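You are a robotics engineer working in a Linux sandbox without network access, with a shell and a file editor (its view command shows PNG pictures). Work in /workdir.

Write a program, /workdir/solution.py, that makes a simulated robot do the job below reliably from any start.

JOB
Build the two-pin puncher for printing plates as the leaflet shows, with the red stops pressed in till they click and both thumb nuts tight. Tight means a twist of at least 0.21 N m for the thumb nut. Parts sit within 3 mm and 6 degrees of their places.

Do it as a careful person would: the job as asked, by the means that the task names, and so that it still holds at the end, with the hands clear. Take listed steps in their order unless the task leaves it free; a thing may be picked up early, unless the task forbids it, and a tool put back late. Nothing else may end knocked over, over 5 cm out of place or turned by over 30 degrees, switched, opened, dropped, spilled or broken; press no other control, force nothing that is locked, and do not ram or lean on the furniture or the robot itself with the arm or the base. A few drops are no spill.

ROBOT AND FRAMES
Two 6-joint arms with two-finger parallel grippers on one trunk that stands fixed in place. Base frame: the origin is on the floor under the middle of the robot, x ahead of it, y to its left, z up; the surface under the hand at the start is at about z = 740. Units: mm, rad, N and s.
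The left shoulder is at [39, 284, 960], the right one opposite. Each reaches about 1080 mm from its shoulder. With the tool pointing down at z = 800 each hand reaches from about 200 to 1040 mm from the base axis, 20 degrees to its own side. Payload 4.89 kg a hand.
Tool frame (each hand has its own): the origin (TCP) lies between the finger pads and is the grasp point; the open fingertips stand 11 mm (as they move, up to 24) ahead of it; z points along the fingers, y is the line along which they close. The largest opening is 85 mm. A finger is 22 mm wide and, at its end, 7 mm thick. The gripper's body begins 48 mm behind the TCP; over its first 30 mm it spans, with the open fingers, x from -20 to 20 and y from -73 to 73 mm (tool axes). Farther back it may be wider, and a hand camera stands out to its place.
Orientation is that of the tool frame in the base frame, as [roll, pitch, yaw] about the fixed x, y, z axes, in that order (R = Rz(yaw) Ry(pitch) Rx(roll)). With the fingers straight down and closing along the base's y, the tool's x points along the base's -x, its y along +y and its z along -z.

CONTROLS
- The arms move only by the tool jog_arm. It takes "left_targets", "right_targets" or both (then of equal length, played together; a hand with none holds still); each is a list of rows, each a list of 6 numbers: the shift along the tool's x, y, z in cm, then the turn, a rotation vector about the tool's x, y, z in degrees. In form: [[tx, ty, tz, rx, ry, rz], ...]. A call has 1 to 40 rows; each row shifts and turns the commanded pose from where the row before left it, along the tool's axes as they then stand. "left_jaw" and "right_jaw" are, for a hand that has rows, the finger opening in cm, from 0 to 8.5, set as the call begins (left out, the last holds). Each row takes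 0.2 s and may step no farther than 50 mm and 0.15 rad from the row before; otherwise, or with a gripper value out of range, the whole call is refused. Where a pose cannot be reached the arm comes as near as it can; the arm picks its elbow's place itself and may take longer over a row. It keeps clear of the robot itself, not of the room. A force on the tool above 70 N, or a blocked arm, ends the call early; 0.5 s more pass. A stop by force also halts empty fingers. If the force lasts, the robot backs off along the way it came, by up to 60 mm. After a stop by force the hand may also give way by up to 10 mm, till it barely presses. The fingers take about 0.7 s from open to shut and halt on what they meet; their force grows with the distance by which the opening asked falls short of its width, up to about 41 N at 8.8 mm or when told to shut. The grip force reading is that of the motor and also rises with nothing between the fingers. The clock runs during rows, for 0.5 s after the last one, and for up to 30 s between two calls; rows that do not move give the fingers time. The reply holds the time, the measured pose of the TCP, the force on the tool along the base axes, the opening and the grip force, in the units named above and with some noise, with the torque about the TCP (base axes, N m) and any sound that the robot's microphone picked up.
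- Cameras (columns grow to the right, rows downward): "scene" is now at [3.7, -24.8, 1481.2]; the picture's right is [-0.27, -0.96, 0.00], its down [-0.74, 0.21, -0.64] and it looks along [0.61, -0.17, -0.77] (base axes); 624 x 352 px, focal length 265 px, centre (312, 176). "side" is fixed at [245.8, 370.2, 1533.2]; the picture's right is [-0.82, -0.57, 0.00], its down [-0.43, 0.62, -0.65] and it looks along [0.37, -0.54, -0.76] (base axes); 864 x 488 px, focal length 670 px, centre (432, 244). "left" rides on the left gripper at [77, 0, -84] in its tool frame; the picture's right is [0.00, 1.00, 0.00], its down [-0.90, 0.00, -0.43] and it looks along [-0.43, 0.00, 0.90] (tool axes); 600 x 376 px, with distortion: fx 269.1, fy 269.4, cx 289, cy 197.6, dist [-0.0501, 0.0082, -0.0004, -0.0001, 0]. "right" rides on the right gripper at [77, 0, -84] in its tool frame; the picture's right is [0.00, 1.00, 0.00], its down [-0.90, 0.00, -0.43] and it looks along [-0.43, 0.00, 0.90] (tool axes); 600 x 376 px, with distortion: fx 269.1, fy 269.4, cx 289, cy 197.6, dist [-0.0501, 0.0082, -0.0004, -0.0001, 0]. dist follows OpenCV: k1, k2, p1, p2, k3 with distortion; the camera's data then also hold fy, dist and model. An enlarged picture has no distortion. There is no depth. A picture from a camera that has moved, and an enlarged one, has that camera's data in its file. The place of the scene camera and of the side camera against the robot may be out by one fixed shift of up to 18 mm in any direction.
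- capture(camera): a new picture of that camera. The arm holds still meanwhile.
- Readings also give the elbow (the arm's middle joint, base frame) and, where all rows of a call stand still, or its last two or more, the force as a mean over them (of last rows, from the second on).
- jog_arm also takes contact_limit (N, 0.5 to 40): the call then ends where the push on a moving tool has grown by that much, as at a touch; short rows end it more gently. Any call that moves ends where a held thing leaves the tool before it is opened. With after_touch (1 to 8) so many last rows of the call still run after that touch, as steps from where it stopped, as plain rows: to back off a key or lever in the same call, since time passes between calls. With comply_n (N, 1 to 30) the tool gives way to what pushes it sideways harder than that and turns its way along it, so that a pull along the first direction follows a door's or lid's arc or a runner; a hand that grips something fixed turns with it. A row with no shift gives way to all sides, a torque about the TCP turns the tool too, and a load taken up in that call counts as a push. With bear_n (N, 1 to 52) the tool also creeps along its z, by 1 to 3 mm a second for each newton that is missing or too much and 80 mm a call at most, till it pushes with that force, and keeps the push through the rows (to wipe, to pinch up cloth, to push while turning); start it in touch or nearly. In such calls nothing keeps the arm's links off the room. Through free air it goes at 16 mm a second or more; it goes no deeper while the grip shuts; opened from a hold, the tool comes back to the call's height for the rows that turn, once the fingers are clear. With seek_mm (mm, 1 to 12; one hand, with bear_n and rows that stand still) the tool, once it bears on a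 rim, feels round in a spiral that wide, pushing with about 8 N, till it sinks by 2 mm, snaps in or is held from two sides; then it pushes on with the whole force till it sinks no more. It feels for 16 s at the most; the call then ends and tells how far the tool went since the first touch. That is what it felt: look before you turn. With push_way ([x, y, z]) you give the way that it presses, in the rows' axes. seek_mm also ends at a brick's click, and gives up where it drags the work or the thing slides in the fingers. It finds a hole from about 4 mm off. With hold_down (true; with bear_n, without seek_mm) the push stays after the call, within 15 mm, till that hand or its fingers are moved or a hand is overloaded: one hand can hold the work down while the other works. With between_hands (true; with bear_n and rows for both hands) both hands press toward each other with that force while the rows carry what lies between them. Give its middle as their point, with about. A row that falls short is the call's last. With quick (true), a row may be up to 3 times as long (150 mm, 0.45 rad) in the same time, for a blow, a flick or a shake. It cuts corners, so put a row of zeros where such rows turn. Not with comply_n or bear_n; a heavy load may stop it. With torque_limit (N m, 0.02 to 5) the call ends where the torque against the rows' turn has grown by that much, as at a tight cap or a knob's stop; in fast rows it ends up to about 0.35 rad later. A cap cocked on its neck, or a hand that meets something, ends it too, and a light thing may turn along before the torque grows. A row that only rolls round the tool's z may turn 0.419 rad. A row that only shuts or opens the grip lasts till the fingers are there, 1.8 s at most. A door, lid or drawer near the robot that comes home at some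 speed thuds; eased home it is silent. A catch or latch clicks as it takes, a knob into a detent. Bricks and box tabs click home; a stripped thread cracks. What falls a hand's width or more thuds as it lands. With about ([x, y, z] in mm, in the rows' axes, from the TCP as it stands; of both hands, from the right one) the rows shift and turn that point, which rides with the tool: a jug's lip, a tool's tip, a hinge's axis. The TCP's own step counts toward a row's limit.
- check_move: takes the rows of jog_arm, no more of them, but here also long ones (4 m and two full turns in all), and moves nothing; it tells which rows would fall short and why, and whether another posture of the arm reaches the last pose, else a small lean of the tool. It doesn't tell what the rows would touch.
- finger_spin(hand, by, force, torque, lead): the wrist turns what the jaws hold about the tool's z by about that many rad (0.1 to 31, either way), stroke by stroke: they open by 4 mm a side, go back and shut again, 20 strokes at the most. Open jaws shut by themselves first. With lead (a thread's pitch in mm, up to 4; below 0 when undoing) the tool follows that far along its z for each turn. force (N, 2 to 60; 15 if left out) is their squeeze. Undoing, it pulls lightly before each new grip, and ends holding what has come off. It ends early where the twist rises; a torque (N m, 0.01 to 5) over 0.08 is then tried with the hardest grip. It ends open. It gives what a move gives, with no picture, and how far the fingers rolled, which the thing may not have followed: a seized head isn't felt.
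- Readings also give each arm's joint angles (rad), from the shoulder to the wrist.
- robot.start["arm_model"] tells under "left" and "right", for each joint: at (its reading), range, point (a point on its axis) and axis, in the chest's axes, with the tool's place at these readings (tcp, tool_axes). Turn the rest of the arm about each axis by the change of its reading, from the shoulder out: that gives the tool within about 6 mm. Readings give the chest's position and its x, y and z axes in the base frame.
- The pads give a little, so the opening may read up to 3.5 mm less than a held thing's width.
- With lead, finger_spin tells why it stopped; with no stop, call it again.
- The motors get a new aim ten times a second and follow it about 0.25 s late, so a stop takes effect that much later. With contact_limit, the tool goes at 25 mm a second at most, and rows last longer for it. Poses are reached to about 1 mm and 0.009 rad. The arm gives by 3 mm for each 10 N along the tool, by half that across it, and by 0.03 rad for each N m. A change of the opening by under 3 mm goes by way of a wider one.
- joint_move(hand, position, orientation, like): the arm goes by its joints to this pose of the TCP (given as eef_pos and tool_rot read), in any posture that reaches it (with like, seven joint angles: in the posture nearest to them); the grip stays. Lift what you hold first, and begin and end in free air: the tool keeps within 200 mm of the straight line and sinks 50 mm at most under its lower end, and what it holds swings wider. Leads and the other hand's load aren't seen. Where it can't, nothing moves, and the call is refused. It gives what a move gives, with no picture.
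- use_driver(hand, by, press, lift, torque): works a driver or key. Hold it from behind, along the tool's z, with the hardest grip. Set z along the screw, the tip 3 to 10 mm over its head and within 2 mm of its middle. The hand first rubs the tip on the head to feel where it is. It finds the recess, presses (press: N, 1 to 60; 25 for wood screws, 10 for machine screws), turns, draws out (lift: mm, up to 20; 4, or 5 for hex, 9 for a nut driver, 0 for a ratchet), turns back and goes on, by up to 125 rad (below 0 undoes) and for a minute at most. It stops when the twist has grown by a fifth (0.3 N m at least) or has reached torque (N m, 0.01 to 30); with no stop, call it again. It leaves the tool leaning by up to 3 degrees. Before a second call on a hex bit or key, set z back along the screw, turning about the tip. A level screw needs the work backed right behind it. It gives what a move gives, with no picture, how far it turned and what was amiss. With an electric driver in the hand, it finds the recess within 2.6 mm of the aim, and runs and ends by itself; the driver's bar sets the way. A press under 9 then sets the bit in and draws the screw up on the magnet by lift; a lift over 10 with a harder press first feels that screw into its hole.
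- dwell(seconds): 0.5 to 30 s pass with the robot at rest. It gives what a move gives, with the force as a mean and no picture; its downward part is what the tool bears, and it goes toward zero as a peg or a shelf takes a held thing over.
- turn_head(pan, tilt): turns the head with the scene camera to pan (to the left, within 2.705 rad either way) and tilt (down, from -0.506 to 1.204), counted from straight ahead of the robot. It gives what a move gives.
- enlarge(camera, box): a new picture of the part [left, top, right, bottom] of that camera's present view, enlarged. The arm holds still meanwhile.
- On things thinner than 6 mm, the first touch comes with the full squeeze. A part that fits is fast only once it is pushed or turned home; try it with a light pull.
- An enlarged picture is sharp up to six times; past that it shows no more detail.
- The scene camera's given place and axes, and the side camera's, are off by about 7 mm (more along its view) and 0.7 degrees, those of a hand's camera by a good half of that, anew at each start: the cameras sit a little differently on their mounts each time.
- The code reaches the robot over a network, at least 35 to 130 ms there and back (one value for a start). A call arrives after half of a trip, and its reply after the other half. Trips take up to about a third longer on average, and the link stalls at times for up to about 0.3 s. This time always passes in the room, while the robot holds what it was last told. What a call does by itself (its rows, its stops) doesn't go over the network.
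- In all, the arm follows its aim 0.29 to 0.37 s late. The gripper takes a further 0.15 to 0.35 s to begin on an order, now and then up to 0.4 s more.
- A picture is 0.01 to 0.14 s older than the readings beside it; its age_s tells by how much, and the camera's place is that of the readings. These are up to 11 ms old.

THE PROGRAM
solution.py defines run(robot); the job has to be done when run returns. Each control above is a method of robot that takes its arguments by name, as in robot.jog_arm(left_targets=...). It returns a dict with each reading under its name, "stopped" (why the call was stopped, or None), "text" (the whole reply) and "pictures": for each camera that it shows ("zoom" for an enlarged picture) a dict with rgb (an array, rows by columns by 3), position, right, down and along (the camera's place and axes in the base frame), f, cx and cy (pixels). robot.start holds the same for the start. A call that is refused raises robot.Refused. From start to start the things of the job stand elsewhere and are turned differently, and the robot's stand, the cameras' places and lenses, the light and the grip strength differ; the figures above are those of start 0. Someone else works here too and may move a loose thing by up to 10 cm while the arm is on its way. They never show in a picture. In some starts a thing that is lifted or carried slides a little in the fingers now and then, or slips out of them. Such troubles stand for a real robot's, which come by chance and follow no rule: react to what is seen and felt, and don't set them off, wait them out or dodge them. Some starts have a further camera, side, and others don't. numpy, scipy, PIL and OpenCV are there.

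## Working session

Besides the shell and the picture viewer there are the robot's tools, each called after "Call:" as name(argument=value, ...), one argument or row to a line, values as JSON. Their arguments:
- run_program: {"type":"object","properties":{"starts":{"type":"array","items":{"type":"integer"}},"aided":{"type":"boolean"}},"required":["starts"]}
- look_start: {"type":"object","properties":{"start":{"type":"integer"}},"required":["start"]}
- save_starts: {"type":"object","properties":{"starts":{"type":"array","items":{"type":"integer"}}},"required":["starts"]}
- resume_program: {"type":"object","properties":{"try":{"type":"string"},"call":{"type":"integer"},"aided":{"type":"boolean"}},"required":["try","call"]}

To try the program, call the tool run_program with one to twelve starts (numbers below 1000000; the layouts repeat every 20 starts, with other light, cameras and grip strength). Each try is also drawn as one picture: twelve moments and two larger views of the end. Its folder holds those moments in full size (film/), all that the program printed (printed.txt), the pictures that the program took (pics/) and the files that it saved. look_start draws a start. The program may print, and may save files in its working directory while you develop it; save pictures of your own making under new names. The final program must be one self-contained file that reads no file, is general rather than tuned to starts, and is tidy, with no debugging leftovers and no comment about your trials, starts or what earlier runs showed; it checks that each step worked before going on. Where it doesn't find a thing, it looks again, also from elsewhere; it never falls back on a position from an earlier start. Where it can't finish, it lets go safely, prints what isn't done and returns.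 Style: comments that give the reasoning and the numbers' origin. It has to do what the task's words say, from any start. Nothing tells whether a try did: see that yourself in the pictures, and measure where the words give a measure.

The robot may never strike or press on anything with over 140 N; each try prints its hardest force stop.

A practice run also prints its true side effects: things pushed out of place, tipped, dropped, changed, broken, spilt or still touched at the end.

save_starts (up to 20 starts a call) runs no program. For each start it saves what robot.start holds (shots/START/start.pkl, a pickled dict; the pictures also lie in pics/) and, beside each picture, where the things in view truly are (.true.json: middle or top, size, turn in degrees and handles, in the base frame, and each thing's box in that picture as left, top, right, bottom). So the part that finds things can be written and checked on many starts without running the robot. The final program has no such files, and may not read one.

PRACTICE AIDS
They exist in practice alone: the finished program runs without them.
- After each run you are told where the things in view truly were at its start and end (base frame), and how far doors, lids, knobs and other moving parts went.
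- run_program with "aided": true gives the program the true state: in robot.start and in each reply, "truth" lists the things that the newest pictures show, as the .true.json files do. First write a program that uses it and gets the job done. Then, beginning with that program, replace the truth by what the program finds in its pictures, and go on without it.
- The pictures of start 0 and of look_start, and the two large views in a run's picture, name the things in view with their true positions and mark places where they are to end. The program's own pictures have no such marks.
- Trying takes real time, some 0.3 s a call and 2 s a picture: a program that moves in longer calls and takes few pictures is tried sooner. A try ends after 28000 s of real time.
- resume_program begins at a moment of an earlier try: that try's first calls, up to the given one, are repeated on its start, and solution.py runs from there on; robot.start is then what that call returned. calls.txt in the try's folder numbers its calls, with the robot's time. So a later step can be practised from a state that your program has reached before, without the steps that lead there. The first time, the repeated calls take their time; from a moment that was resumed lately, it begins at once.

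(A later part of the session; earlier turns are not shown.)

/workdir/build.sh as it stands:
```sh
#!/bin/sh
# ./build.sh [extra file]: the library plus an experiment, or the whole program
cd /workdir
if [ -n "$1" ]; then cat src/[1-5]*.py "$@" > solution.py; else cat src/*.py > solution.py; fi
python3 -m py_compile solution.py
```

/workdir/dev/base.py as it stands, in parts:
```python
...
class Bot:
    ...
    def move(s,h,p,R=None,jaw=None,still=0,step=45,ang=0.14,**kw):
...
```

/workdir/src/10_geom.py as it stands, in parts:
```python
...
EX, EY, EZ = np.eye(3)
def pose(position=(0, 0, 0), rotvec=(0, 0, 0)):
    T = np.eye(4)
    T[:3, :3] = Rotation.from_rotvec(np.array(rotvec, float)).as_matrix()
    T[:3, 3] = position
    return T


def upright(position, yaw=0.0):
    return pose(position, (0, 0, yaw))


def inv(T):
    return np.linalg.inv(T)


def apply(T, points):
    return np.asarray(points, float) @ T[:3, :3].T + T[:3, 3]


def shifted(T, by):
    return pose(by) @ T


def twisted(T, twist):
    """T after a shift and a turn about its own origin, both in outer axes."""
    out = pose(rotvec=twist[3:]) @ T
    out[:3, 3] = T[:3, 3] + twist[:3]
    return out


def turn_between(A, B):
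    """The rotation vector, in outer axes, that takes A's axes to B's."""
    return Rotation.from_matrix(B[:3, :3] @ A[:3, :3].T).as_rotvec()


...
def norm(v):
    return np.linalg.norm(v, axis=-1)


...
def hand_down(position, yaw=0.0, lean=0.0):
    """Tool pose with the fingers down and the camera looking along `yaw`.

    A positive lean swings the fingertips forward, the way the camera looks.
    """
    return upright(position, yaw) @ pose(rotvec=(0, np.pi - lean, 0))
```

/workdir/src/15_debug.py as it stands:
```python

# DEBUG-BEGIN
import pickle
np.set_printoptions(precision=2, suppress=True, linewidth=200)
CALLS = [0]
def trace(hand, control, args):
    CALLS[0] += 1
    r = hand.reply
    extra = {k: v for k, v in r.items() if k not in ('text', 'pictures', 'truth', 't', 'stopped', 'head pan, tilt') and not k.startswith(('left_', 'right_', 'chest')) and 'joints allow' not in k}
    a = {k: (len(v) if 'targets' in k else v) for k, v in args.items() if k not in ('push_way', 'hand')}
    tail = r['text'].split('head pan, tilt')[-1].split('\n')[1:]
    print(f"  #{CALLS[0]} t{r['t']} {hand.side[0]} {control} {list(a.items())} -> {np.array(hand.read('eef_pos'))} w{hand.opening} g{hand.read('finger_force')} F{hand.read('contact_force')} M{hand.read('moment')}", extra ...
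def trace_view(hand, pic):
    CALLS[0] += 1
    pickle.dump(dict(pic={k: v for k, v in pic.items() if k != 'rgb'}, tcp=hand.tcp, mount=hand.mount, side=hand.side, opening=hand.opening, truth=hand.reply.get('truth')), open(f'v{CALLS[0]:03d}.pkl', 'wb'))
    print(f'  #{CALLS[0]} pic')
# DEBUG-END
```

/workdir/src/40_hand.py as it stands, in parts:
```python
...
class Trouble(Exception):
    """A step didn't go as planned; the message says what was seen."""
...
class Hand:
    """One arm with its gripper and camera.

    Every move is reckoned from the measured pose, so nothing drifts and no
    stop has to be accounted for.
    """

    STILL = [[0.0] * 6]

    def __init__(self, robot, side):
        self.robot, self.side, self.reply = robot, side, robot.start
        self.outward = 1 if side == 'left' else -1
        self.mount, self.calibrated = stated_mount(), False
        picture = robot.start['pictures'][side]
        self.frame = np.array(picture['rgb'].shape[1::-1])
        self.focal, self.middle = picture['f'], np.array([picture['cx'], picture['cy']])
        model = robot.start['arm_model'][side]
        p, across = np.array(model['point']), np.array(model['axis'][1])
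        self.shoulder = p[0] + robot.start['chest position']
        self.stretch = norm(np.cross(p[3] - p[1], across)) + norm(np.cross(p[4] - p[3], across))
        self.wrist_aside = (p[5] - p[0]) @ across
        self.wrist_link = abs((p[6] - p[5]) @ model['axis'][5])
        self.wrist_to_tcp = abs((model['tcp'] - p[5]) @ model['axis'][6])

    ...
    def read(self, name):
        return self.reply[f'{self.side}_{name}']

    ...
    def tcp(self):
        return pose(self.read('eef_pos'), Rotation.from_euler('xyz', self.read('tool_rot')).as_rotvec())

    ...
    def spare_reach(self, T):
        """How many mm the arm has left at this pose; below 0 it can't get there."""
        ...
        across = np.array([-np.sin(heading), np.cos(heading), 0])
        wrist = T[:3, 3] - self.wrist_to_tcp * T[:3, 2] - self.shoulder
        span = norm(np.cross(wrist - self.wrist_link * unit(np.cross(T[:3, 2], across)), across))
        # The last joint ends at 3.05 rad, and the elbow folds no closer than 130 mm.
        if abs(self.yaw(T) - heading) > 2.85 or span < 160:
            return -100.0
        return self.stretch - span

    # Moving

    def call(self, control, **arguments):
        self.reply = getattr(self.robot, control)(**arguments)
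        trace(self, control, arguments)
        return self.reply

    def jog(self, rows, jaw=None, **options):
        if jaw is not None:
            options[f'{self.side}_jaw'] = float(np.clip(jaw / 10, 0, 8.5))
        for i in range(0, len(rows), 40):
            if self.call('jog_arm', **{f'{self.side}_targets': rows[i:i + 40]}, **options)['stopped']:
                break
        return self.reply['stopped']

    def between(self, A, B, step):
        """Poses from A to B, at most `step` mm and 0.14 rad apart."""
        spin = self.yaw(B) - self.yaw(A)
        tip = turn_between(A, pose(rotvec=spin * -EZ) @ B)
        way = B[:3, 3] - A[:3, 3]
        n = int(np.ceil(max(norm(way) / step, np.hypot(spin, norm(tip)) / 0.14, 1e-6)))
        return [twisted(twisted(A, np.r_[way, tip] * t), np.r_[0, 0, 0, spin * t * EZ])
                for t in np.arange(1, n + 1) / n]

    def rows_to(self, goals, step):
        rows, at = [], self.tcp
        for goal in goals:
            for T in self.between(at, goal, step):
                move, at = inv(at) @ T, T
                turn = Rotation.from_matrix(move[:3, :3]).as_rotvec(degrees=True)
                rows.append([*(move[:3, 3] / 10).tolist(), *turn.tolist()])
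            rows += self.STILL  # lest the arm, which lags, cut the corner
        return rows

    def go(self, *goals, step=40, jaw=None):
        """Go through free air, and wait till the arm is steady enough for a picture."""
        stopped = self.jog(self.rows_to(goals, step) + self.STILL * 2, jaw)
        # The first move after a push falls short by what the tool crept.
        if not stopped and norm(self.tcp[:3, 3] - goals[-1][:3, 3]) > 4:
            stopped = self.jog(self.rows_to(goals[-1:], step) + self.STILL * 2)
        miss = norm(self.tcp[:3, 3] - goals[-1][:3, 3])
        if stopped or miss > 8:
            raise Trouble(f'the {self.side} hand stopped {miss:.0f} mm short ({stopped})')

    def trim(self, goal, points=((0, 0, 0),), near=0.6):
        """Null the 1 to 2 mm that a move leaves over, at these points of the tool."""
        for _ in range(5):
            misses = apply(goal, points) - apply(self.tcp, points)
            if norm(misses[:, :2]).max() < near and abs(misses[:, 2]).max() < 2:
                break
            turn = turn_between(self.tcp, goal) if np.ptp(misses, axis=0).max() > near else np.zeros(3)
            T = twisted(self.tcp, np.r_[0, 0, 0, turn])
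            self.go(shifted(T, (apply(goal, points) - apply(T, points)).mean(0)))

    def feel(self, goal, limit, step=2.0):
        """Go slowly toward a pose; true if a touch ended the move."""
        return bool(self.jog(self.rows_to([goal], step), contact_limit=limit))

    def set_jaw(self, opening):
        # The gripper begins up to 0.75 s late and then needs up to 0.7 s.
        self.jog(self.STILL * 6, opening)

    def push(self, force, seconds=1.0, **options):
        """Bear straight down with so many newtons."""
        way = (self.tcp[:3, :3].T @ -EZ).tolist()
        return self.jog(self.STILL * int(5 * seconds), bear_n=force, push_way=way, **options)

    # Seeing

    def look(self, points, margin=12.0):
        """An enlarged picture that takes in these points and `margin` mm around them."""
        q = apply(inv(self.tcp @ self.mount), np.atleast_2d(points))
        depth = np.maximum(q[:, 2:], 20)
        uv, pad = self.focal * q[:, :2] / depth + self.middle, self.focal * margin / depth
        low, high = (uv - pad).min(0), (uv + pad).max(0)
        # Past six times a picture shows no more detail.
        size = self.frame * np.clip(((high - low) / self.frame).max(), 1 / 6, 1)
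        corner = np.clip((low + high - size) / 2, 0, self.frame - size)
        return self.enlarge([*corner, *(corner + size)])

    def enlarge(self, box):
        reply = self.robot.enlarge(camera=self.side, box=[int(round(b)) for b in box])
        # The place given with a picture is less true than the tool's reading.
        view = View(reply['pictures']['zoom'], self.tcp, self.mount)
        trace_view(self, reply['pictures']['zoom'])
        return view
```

View /workdir/pics/a.png

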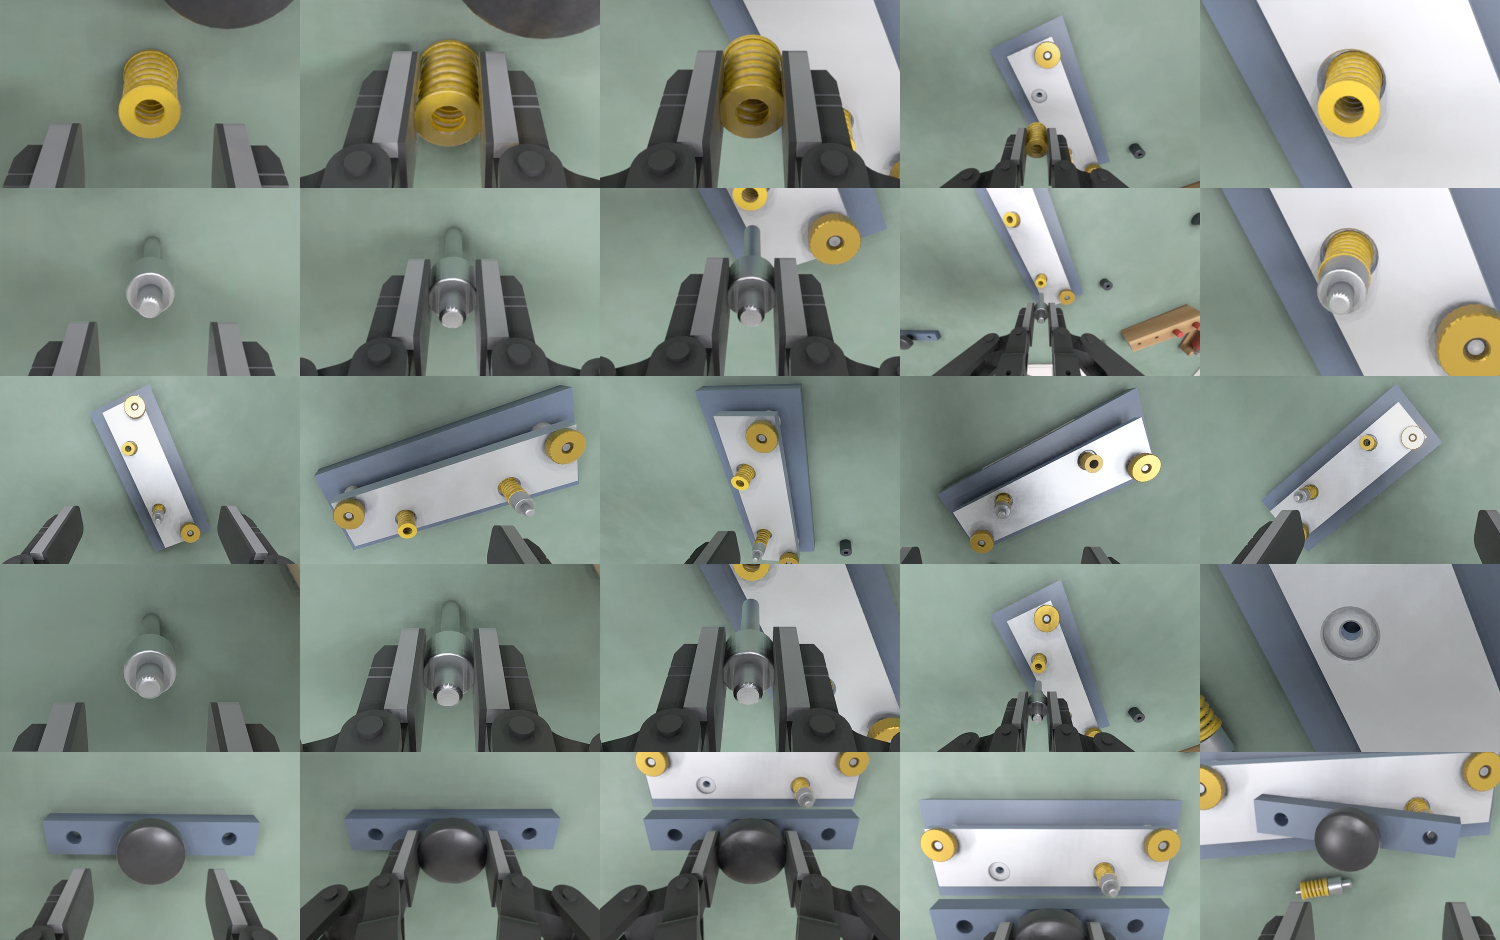

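```bash
cd /workdir && cat > dev/m4.py <<'EOF'

def run(robot):
    global trace
    trace=lambda *a:None
    h=Hand(robot,'right'); h.go(hand_down((600,-200,930)))
    h.jog(h.STILL*5)
    def show(tag,moves,still=3,**k):
        T0=h.tcp; c=np.zeros(3); print(tag)
        out=[]
        for rows in moves:
            h.jog([[*(np.array(r)/10).tolist(),0,0,0] for r in rows]+h.STILL*still,**k); c+=np.sum(rows,0)
            e=apply(inv(T0),h.tcp[:3,3])-c; out.append(np.r_[e,1000*turn_between(T0,h.tcp)])
        for o in out: print('  ',' '.join(f'{v:5.1f}' for v in o))
    show('z2',[[(0,0,2)]]*10)
    show('z0.5',[[(0,0,0.5)]]*8)
    show('x.3',[[(0.3,0,0)]]*10)
    show('y.3',[[(0,0.3,0)]]*10)
    show('still',[[(0,0,0)]]*3)
    show('updown',[[(0,0,-20)],[(0,0,20)]]*4)
    show('updown slow',[[(0,0,-2)]*10,[(0,0,2)]*10]*3)
    show('feel',[[(0,0,-2)]*5,[(0,0,2)]*5]*3,contact_limit=5)
    show('side',[[(0,40,0)]*2,[(0,-40,0)]*2]*3)
    show('side long settle',[[(0,40,0)]*2,[(0,-40,0)]*2]*2,still=10)
EOF
./build.sh dev/m4.py
```

```text
(no output)
```

Call:
run_program(
  starts=[3],
)

```text
start 3: the program ran to its end; ended at 129 s after 73 calls; force stops 0; side effects: none; picture: runs/012_start3/film.png
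truly, at the start (base frame, mm): punch base middle [620.0, -40.0, 770.0], turned -90.0 degrees; guide plate middle [789.0, -10.0, 746.0], turned 92.0 degrees; punch die middle [669.0, 226.0, 750.0], turned 173.0 degrees; spacer middle [600.0, 203.0, 747.0], turned 41.0 degrees; die spring middle [506.0, -56.0, 752.0], turned 179.0 degrees; punch pin middle [415.0, 177.0, 766.0], turned 162.0 degrees; punch die middle [645.0, 121.0, 750.0], turned -12.0 degrees; spacer middle [682.0, 267.0, 747.0], turned 151.0 degrees; die spring middle [532.0, -182.0, 752.0], turned 96.0 degrees; punch pin middle [701.0, 6.0, 766.0], turned 136.0 degrees; press bar middle [806.0, -315.0, 760.0], turned 81.0 degrees; back stop middle [770.0, 259.0, 780.0], turned 96.0 degrees; thumb nut middle [724.0, -249.0, 747.0], turned -157.0 degrees; back stop middle [774.0, 219.0, 780.0], turned 96.0 degrees; thumb nut middle [608.0, -224.0, 747.0], turned 144.0 degrees; red roller middle [680.0, 360.0, 767.0], turned 0.0 degrees
truly, at the end (base frame, mm): punch base middle [620.0, -40.0, 770.0], turned -90.0 degrees; guide plate middle [789.0, -10.0, 746.0], turned 92.0 degrees; punch die middle [669.0, 226.0, 750.0], turned 173.0 degrees; spacer middle [600.0, 203.0, 747.0], turned 41.0 degrees; die spring middle [506.0, -56.0, 752.0], turned 179.0 degrees; punch pin middle [415.0, 177.0, 766.0], turned 162.0 degrees; punch die middle [645.0, 121.0, 750.0], turned -12.0 degrees; spacer middle [682.0, 267.0, 747.0], turned 151.0 degrees; die spring middle [532.0, -182.0, 752.0], turned 96.0 degrees; punch pin middle [701.0, 6.0, 766.0], turned 136.0 degrees; press bar middle [806.0, -315.0, 760.0], turned 81.0 degrees; back stop middle [770.0, 259.0, 780.0], turned 96.0 degrees; thumb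 nut middle [724.0, -249.0, 747.0], turned -157.0 degrees; back stop middle [774.0, 219.0, 780.0], turned 96.0 degrees; thumb nut middle [608.0, -224.0, 747.0], turned 144.0 degrees; red roller middle [680.0, 360.0, 767.0], turned 0.0 degrees
 0.0   0.0   0.0
    -1.2   1.3   0.2   0.0   0.0   0.0
z0.5
     0.9  -0.0   0.6   0.0   0.0   0.0
     0.2  -0.1   0.1   0.0   0.0   0.0
     0.3   1.0   0.5   0.0   0.0   0.0
     0.2  -0.2  -0.2   0.0   0.0   0.0
     0.3   1.2   0.4   0.0   0.0   0.0
     0.3   1.2  -0.1   0.0   0.0   0.0
     0.3   1.2  -0.6   0.0   0.0   0.0
     0.2   0.9  -0.4   0.0   0.0   0.0
x.3
    -0.3   0.0   0.0   0.0   0.0   0.0
     0.4   0.1   0.4   0.0   0.0   0.0
     0.1   0.1   0.4   0.0   0.0   0.0
    -0.2   0.1   0.4   0.0   0.0   0.0
     0.6  -0.0   0.1   0.0   0.0   0.0
     0.2  -0.2   1.2   0.0   0.0   0.0
    -0.1  -0.2   1.2   0.0   0.0   0.0
     0.6   0.2   1.1   0.0   0.0   0.0
     0.2  -1.1  -0.1   0.0   0.0   0.0
    -0.1  -1.1  -0.1   0.0   0.0   0.0
y.3
     1.1   0.8   0.2   0.0   0.0   0.0
     0.1   0.4   0.3   0.0   0.0   0.0
     0.0   0.1   0.3   0.0   0.0   0.0
     0.1   1.1   0.2   0.0   0.0   0.0
     0.1   0.9   0.2   0.0   0.0   0.0
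     0.2   1.4   0.2   0.0   0.0   0.0
     0.2   1.1   0.2   0.0   0.0   0.0
     0.2   0.8   0.2   0.0   0.0   0.0
     0.2   0.5   0.2   0.0   0.0   0.0
     0.1   1.2   0.2   0.0   0.0   0.0
still
     0.0   0.0   0.0   0.0   0.0   0.0
     0.0   0.0   0.0   0.0   0.0   0.0
     0.0   0.0  -0.1   0.0   0.0   0.0
updown
    -0.8  -0.2   0.8   0.0   0.0   0.0
     0.5  -1.6   1.2   0.0   0.0   0.0
     1.1  -0.7   1.4   0.0   0.0   0.0
     1.1  -0.5  -0.3   0.0   0.0   0.0
     0.3  -0.4  -1.2   0.0   0.0   0.0
    -0.5  -0.3  -0.1   0.0   0.0   0.0
    -0.4  -0.5  -0.4   0.0   0.0   0.0
    -1.2  -0.2  -0.2   0.0   0.0   0.0
updown slow
     1.9  -0.4  -0.0   0.0   0.0   0.0
     2.3   1.0   0.5   0.0   0.0   0.0
     1.7   0.3   0.6   0.0   0.0   0.0
     1.6  -0.0   1.0   0.0   0.0   0.0
     0.8  -0.2   0.1   0.0   0.0   0.0
     1.1  -0.1   1.4   0.0   0.0   0.0
feel
     0.4  -0.2  -0.5   0.0   0.0   0.0
     0.3  -0.1  -1.2   0.0   0.0   0.0
     0.4   0.4  -0.8   0.0   0.0   0.0
    -0.4   0.4  -1.0   0.0   0.0   0.0
     0.2   0.4  -0.6   0.0   0.0   0.0
     0.1   0.2  -0.9   0.0   0.0   0.0
side
    -0.3  -0.4   0.5   0.0   0.0   0.0
    -1.7  -0.9  -0.3   0.0   0.0   0.0
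     0.7  -0.0   0.0   0.0   0.0   0.0
     1.0   1.6   0.3   0.0   0.0   0.0
     1.8   0.4  -0.4   0.0   0.0   0.0
     2.0  -0.2  -0.5   0.0   0.0   0.0
side long settle
    -0.8  -1.1   1.5   0.0   0.0   0.0
    -1.2   1.0   2.2   0.0   0.0   0.0
    -1.0  -1.0   2.1   0.0   0.0   0.0
    -0.8   1.4   1.6   0.0   0.0   0.0
```

```bash
cd /workdir && cat > dev/m4.py <<'EOF'

def run(robot):
    global trace
    trace=lambda *a:None
    h=Hand(robot,'right'); h.go(hand_down((600,-200,930)))
    h.jog(h.STILL*5); T0=h.tcp; c=np.zeros(3); print(T0)
    def show(tag,moves,still=3,**k):
        nonlocal c
        out=[]
        for rows in moves:
            h.jog([[*(np.array(r)/10).tolist(),0,0,0] for r in rows]+h.STILL*still,**k); c+=np.sum(rows,0)
            e=apply(inv(T0),h.tcp[:3,3])-c; out.append(e)
        out=np.array(out); print(tag,'mean',out.mean(0),'sd',out.std(0))
        for o in out.T: print('  ',' '.join(f'{v:5.1f}' for v in o))
    e=(0,0,0.002)
    show('side+tiny',[[(0,40,0)]*2+[e]*3,[(0,-40,0)]*2+[e]*3]*5)
    show('side+still+tiny',[[(0,40,0)]*2+[(0,0,0)]*2+[e]*3,[(0,-40,0)]*2+[(0,0,0)]*2+[e]*3]*5)
    show('tiny',[[e]]*10)
    show('side+1mm',[[(0,40,0)]*2+[(0,0,1)]*2,[(0,-40,0)]*2+[(0,0,-1)]*2]*5)
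    show('z1',[[(0,0,1)]]*12)
    show('z1x4',[[(0,0,1)]*4]*10)
    show('feel1',[[(0,0,-1)]*4]*10,still=1,contact_limit=5)
    show('feel2',[[(0,0,2)]*2]*10,still=1,contact_limit=5)
EOF
./build.sh dev/m4.py
```

```text
(no output)
```

Call:
run_program(
  starts=[3],
)

```text
start 3: the program ran to its end; ended at 153 s after 84 calls; force stops 0; side effects: none; picture: runs/013_start3/film.png
truly, at the start (base frame, mm): punch base middle [620.0, -40.0, 770.0], turned -90.0 degrees; guide plate middle [789.0, -10.0, 746.0], turned 92.0 degrees; punch die middle [669.0, 226.0, 750.0], turned 173.0 degrees; spacer middle [600.0, 203.0, 747.0], turned 41.0 degrees; die spring middle [506.0, -56.0, 752.0], turned 179.0 degrees; punch pin middle [415.0, 177.0, 766.0], turned 162.0 degrees; punch die middle [645.0, 121.0, 750.0], turned -12.0 degrees; spacer middle [682.0, 267.0, 747.0], turned 151.0 degrees; die spring middle [532.0, -182.0, 752.0], turned 96.0 degrees; punch pin middle [701.0, 6.0, 766.0], turned 136.0 degrees; press bar middle [806.0, -315.0, 760.0], turned 81.0 degrees; back stop middle [770.0, 259.0, 780.0], turned 96.0 degrees; thumb nut middle [724.0, -249.0, 747.0], turned -157.0 degrees; back stop middle [774.0, 219.0, 780.0], turned 96.0 degrees; thumb nut middle [608.0, -224.0, 747.0], turned 144.0 degrees; red roller middle [680.0, 360.0, 767.0], turned 0.0 degrees
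truly, at the end (base frame, mm): punch base middle [620.0, -40.0, 770.0], turned -90.0 degrees; guide plate middle [789.0, -10.0, 746.0], turned 92.0 degrees; punch die middle [669.0, 226.0, 750.0], turned 173.0 degrees; spacer middle [600.0, 203.0, 747.0], turned 41.0 degrees; die spring middle [506.0, -56.0, 752.0], turned 179.0 degrees; punch pin middle [415.0, 177.0, 766.0], turned 162.0 degrees; punch die middle [645.0, 121.0, 750.0], turned -12.0 degrees; spacer middle [682.0, 267.0, 747.0], turned 151.0 degrees; die spring middle [532.0, -182.0, 752.0], turned 96.0 degrees; punch pin middle [701.0, 6.0, 766.0], turned 136.0 degrees; press bar middle [806.0, -315.0, 760.0], turned 81.0 degrees; back stop middle [770.0, 259.0, 780.0], turned 96.0 degrees; thumb nut middle [724.0, -249.0, 747.0], turned -157.0 degrees; back stop middle [774.0, 219.0, 780.0], turned 96.0 degrees; thumb nut middle [608.0, -224.0, 747.0], turned 144.0 degrees; red roller middle [680.0, 360.0, 767.0], turned 0.0 degrees
[[  -1.     0.     0.   598.4]
 [   0.     1.     0.  -202.1]
 [   0.     0.    -1.   929.8]
 [   0.     0.     0.     1. ]]
side+tiny mean [-1.27  1.28 -1.01] sd [0.7  0.83 1.  ]
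     0.2  -0.7  -1.9  -2.0  -0.7  -1.5  -1.7  -1.5  -1.0  -2.1
     1.7   1.0   1.6   2.5   1.4   1.0   1.3  -0.3   0.2   2.4
    -0.3   0.7  -0.6  -1.3  -0.6  -0.6  -0.6  -3.0  -2.2  -1.5
side+still+tiny mean [-0.81  3.17 -0.17] sd [0.91 0.72 0.98]
    -0.2  -0.8  -1.1  -1.0  -0.6  -1.0   0.4  -0.6  -0.3  -3.2
     4.0   3.3   3.2   2.3   3.7   3.2   2.3   1.9   4.0   3.8
    -1.6  -0.6   0.4   1.5   0.3   0.2  -1.1  -1.3  -0.6   1.1
tiny mean [-3.2   3.8   1.07] sd [0.   0.   0.01]
    -3.2  -3.2  -3.2  -3.2  -3.2  -3.2  -3.2  -3.2  -3.2  -3.2
     3.8   3.8   3.8   3.8   3.8   3.8   3.8   3.8   3.8   3.8
     1.1   1.1   1.1   1.1   1.1   1.1   1.1   1.1   1.1   1.1
side+1mm mean [-1.57  2.31  0.25] sd [0.49 0.28 0.56]
    -1.1  -1.6  -1.3  -1.1  -1.4  -2.5  -1.7  -1.8  -2.4  -1.1
     2.6   2.4   2.7   1.7   2.3   2.2   2.1   2.5   2.5   2.1
     0.4   0.2  -0.8   0.8   1.3  -0.1  -0.4   0.5   0.4   0.4
z1 mean [-1.22  2.02 -0.16] sd [0.12 0.47 0.53]
    -1.1  -1.2  -1.0  -1.2  -1.2  -1.1  -1.2  -1.2  -1.3  -1.4  -1.4  -1.4
     2.1   2.2   1.3   2.4   2.4   2.2   2.1   2.4   2.5   2.3   1.2   1.2
     0.5   0.4   0.4   0.2  -0.8  -0.7  -0.8  -0.5  -0.6   0.2   0.6  -0.4
z1x4 mean [-1.61  2.22 -0.12] sd [0.3  0.28 0.4 ]
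    -1.6  -1.4  -1.8  -1.7  -1.6  -0.8  -1.8  -1.7  -1.8  -1.9
     1.5   2.5   2.1   2.2   2.4   2.3   2.5   2.5   2.2   2.1
    -0.4  -0.0   0.4  -0.5  -0.2   0.2  -0.5  -0.5  -0.0   0.7
feel1 mean [-1.38  2.05  0.17] sd [0.42 0.09 0.4 ]
    -1.8  -1.7  -1.7  -1.4  -0.6  -0.9  -0.8  -1.7  -1.7  -1.5
     2.1   1.9   2.1   2.2   2.0   1.9   2.1   2.1   2.1   2.1
     1.2   0.3   0.3   0.2  -0.3   0.2   0.1  -0.3   0.4  -0.0
feel2 mean [-1.39  2.34 -0.05] sd [0.51 0.42 0.43]
    -1.8  -1.4  -0.5  -1.5  -1.7  -1.9  -1.8  -1.2  -1.7  -0.4
     2.5   2.2   2.0   2.1   2.1   2.1   2.2   2.0   3.2   3.1
    -0.8  -0.5   0.6   0.3   0.2   0.1   0.1   0.4  -0.5  -0.0
```

```bash
cd /workdir && cat runs/013*/printed.txt
```

```text
[[  -1.     0.     0.   598.4]
 [   0.     1.     0.  -202.1]
 [   0.     0.    -1.   929.8]
 [   0.     0.     0.     1. ]]
side+tiny mean [-1.27  1.28 -1.01] sd [0.7  0.83 1.  ]
     0.2  -0.7  -1.9  -2.0  -0.7  -1.5  -1.7  -1.5  -1.0  -2.1
     1.7   1.0   1.6   2.5   1.4   1.0   1.3  -0.3   0.2   2.4
    -0.3   0.7  -0.6  -1.3  -0.6  -0.6  -0.6  -3.0  -2.2  -1.5
side+still+tiny mean [-0.81  3.17 -0.17] sd [0.91 0.72 0.98]
    -0.2  -0.8  -1.1  -1.0  -0.6  -1.0   0.4  -0.6  -0.3  -3.2
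     4.0   3.3   3.2   2.3   3.7   3.2   2.3   1.9   4.0   3.8
    -1.6  -0.6   0.4   1.5   0.3   0.2  -1.1  -1.3  -0.6   1.1
tiny mean [-3.2   3.8   1.07] sd [0.   0.   0.01]
    -3.2  -3.2  -3.2  -3.2  -3.2  -3.2  -3.2  -3.2  -3.2  -3.2
     3.8   3.8   3.8   3.8   3.8   3.8   3.8   3.8   3.8   3.8
     1.1   1.1   1.1   1.1   1.1   1.1   1.1   1.1   1.1   1.1
side+1mm mean [-1.57  2.31  0.25] sd [0.49 0.28 0.56]
    -1.1  -1.6  -1.3  -1.1  -1.4  -2.5  -1.7  -1.8  -2.4  -1.1
     2.6   2.4   2.7   1.7   2.3   2.2   2.1   2.5   2.5   2.1
     0.4   0.2  -0.8   0.8   1.3  -0.1  -0.4   0.5   0.4   0.4
z1 mean [-1.22  2.02 -0.16] sd [0.12 0.47 0.53]
    -1.1  -1.2  -1.0  -1.2  -1.2  -1.1  -1.2  -1.2  -1.3  -1.4  -1.4  -1.4
     2.1   2.2   1.3   2.4   2.4   2.2   2.1   2.4   2.5   2.3   1.2   1.2
     0.5   0.4   0.4   0.2  -0.8  -0.7  -0.8  -0.5  -0.6   0.2   0.6  -0.4
z1x4 mean [-1.61  2.22 -0.12] sd [0.3  0.28 0.4 ]
    -1.6  -1.4  -1.8  -1.7  -1.6  -0.8  -1.8  -1.7  -1.8  -1.9
     1.5   2.5   2.1   2.2   2.4   2.3   2.5   2.5   2.2   2.1
    -0.4  -0.0   0.4  -0.5  -0.2   0.2  -0.5  -0.5  -0.0   0.7
feel1 mean [-1.38  2.05  0.17] sd [0.42 0.09 0.4 ]
    -1.8  -1.7  -1.7  -1.4  -0.6  -0.9  -0.8  -1.7  -1.7  -1.5
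     2.1   1.9   2.1   2.2   2.0   1.9   2.1   2.1   2.1   2.1
     1.2   0.3   0.3   0.2  -0.3   0.2   0.1  -0.3   0.4  -0.0
feel2 mean [-1.39  2.34 -0.05] sd [0.51 0.42 0.43]
    -1.8  -1.4  -0.5  -1.5  -1.7  -1.9  -1.8  -1.2  -1.7  -0.4
     2.5   2.2   2.0   2.1   2.1   2.1   2.2   2.0   3.2   3.1
    -0.8  -0.5   0.6   0.3   0.2   0.1   0.1   0.4  -0.5  -0.0
```

```bash
cd /workdir
python3 - <<'EOF'
s=open('/workdir/src/40_hand.py').read()
a=s.index("    # Moving"); b=s.index("    # Seeing")
new='''    # Moving

    def call(self, control, **arguments):
        self.reply = getattr(self.robot, control)(**arguments)
        if 'commanded pose is now the measured one' in (self.reply['stopped'] or ''):
            self.aim, self.doubt = self.tcp, 0.1
        trace(self, control, arguments)
        return self.reply['stopped']

    def jog(self, rows, jaw=None, **options):
        if jaw is not None:
            options[f'{self.side}_jaw'] = float(np.clip(jaw / 10, 0, 8.5))
        return self.call('jog_arm', **{f'{self.side}_targets': rows}, **options)

    def between(self, A, B, step):
        """Poses from A to B, at most `step` mm and 0.14 rad apart."""
        spin = self.yaw(B) - self.yaw(A)
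        tip = turn_between(A, pose(rotvec=spin * -EZ) @ B)
        way = B[:3, 3] - A[:3, 3]
        n = int(np.ceil(max(norm(way) / step, np.hypot(spin, norm(tip)) / 0.14, 1e-6)))
        return [twisted(twisted(A, np.r_[way, tip] * t), np.r_[0, 0, 0, spin * t * EZ])
                for t in np.arange(1, n + 1) / n]

    def follow(self, poses, jaw=None, **options):
        """Play one row for each pose; tells why the arm stopped, if it did."""
        for i in range(0, len(poses), 40):
            path = [self.aim] + poses[i:i + 40]
            moves = [inv(A) @ B for A, B in zip(path, path[1:])]
            self.aim = path[-1]
            stopped = self.jog([[*(M[:3, 3] / 10).tolist(), *np.degrees(turn_between(np.eye(4), M)).tolist()]
                                for M in moves], jaw, **options)
            if stopped and "on the row's line" in stopped:
                self.aim = min(path, key=lambda T: norm(T[:3, 3] - self.tcp[:3, 3]))
                self.doubt += 0.05
            if stopped:
                return stopped
        steps = [norm(M[:3, 3]) for M in moves if norm(M[:3, 3]) > 0.01]
        if steps and 'contact_limit' not in options:
            self.correct_aim(steps[-1], sum(steps))

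    def correct_aim(self, last_step, length):
        """Weigh the reading against the reckoned aim, as a Kalman filter does.

        The tool scatters about its aim by 0.45 mm after a row of 1 mm and by
        1 mm after a long one. Tool angles are read to 0.001 rad, which makes
        the reckoning less sure with each mm travelled.
        """
        miss = self.tcp[:3, 3] - self.aim[:3, 3]
        if norm(miss) > 4.5 or norm(turn_between(self.aim, self.tcp)) > 0.03:
            self.aim, self.doubt = self.tcp, 1.0
            return
        self.doubt += 0.005 + (0.001 * length) ** 2
        gain = self.doubt / (self.doubt + np.interp(last_step, (1, 20), (0.45, 1.0)) ** 2)
        self.aim, self.doubt = shifted(self.aim, gain * miss), (1 - gain) * self.doubt

    def go(self, *goals, step=40, jaw=None):
        """Go through free air, and wait till the arm is steady enough for a picture."""
        for _ in range(2):
            path = [self.aim]
            for goal in goals:
                # The pause at each corner keeps the arm, which lags, from cutting it.
                path += self.between(path[-1], goal, step) + [goal]
            stopped = self.follow(path[1:] + [goal] * 2, jaw)
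            miss = norm(self.tcp[:3, 3] - goal[:3, 3])
            if stopped or miss < 4.5:
                break
            goals = [goal]
        if stopped or miss > 8:
            raise Trouble(f'the {self.side} hand stopped {miss:.0f} mm short ({stopped})')

    def settle(self, goal, way=EZ):
        """Go to a pose with care: the last 4 mm in short rows, from the given side."""
        self.go(shifted(goal, 4 * way), step=20)
        for back in (2, 0):
            self.go(shifted(goal, back * way), step=1)

    def feel(self, goal, limit, step=1.0):
        """Go slowly toward a pose; true if a touch ended the move."""
        return bool(self.follow(self.between(self.aim, goal, step) + [goal], contact_limit=limit))

    def set_jaw(self, opening):
        # The gripper begins up to 0.75 s late and then needs up to 0.7 s.
        self.jog(self.STILL * 6, opening)

    def seek(self, force, width):
        """Bear straight down and feel round for a hole."""
        way = (self.tcp[:3, :3].T @ -EZ).tolist()
        if not self.jog(self.STILL * 5, bear_n=force, push_way=way, seek_mm=width):
            self.aim, self.doubt = self.tcp, 4.0

'''
s=s[:a]+new+s[b:]
s=s.replace('''    Every move is reckoned from the measured pose, so nothing drifts and no
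    stop has to be accounted for.
''','''    Rows move the commanded pose, which no reading tells and which is truer than
    any one reading. So it is kept here as `aim`, with its variance as `doubt`.
''').replace("        picture = robot.start['pictures'][side]\n","        self.aim, self.doubt = self.tcp, 0.1\n        picture = robot.start['pictures'][side]\n")
open('/workdir/src/40_hand.py','w').write(s)
s=open('/workdir/src/15_debug.py').read()
s=s.replace("-> {np.array(hand.read('eef_pos'))} w","-> {np.array(hand.read('eef_pos'))} e{np.round(hand.tcp[:3,3]-hand.aim[:3,3],1)} r{np.round(1000*turn_between(hand.aim,hand.tcp))} w").replace(", extra or '', [t[:150] for t in tail] or '')",", ' | '.join(t[:110] for t in tail))").replace("    a = {k: (len(v) if 'targets' in k else v) for k, v in args.items() if k not in ('push_way', 'hand')}","    a = ' '.join(f'{len(v)}r' if 'targets' in k else f'{k.split(\"_\")[-1]}={v:.3g}' for k, v in args.items() if k not in ('push_way', 'hand'))").replace("{control} {list(a.items())}","{control[:3]} {a}")
open('/workdir/src/15_debug.py','w').write(s)
EOF
cat > dev/m5.py <<'EOF'

def run(robot):
    H={s:Hand(robot,s) for s in('left','right')}
    def park(h): h.go(shifted(h.aim,(0,0,max(0,1050-h.aim[2,3]))),hand_down((350,620*h.outward,1070)))
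    b=[t for t in robot.start['truth'] if t['name']=='punch base'][0]
    B=upright((*b['centre'][:2],740),np.radians(b['yaw']))
    park(H['right'])
    for s,ys in(('left',(500,250,0)),('right',(-500,-250))):
        h=H[s]
        for i,y in enumerate(ys):
            for x in (270,440,610,780)[::(1,-1)[i%2]]:
                T=hand_down((x+77,y,1070))
                lean=0
                while h.spare_reach(T)<15: lean+=0.05; T=hand_down((x+77-300*lean,y,1070),0,lean)
                h.go(T,jaw=85); h.enlarge([139,40,439,228])
        park(h)
    for s in('left','right'):
        h=H[s]; mid=apply(B,[0,0,20]); n=0
        for yaw,lean,dist,off in [(0,-0.3,300,(0,0)),(-1.5,0,280,(0,60)),(0.4,0.25,300,(0,-70)),(1.5,0,270,(30,50)),(1.3,-0.3,330,(0,-60))]:
            T=hand_down((0,0,0),yaw,lean); C=T@h.mount
            T[:3,3]=mid-apply(C,[off[1],-off[0],dist])
            if h.spare_reach(T)<15: continue
            h.go(T); h.look(apply(B,[[x,y,20] for x in(-125,125) for y in(-50,50)]))
        park(h)
EOF
./build.sh dev/m5.py
```

```text
(no output)
```

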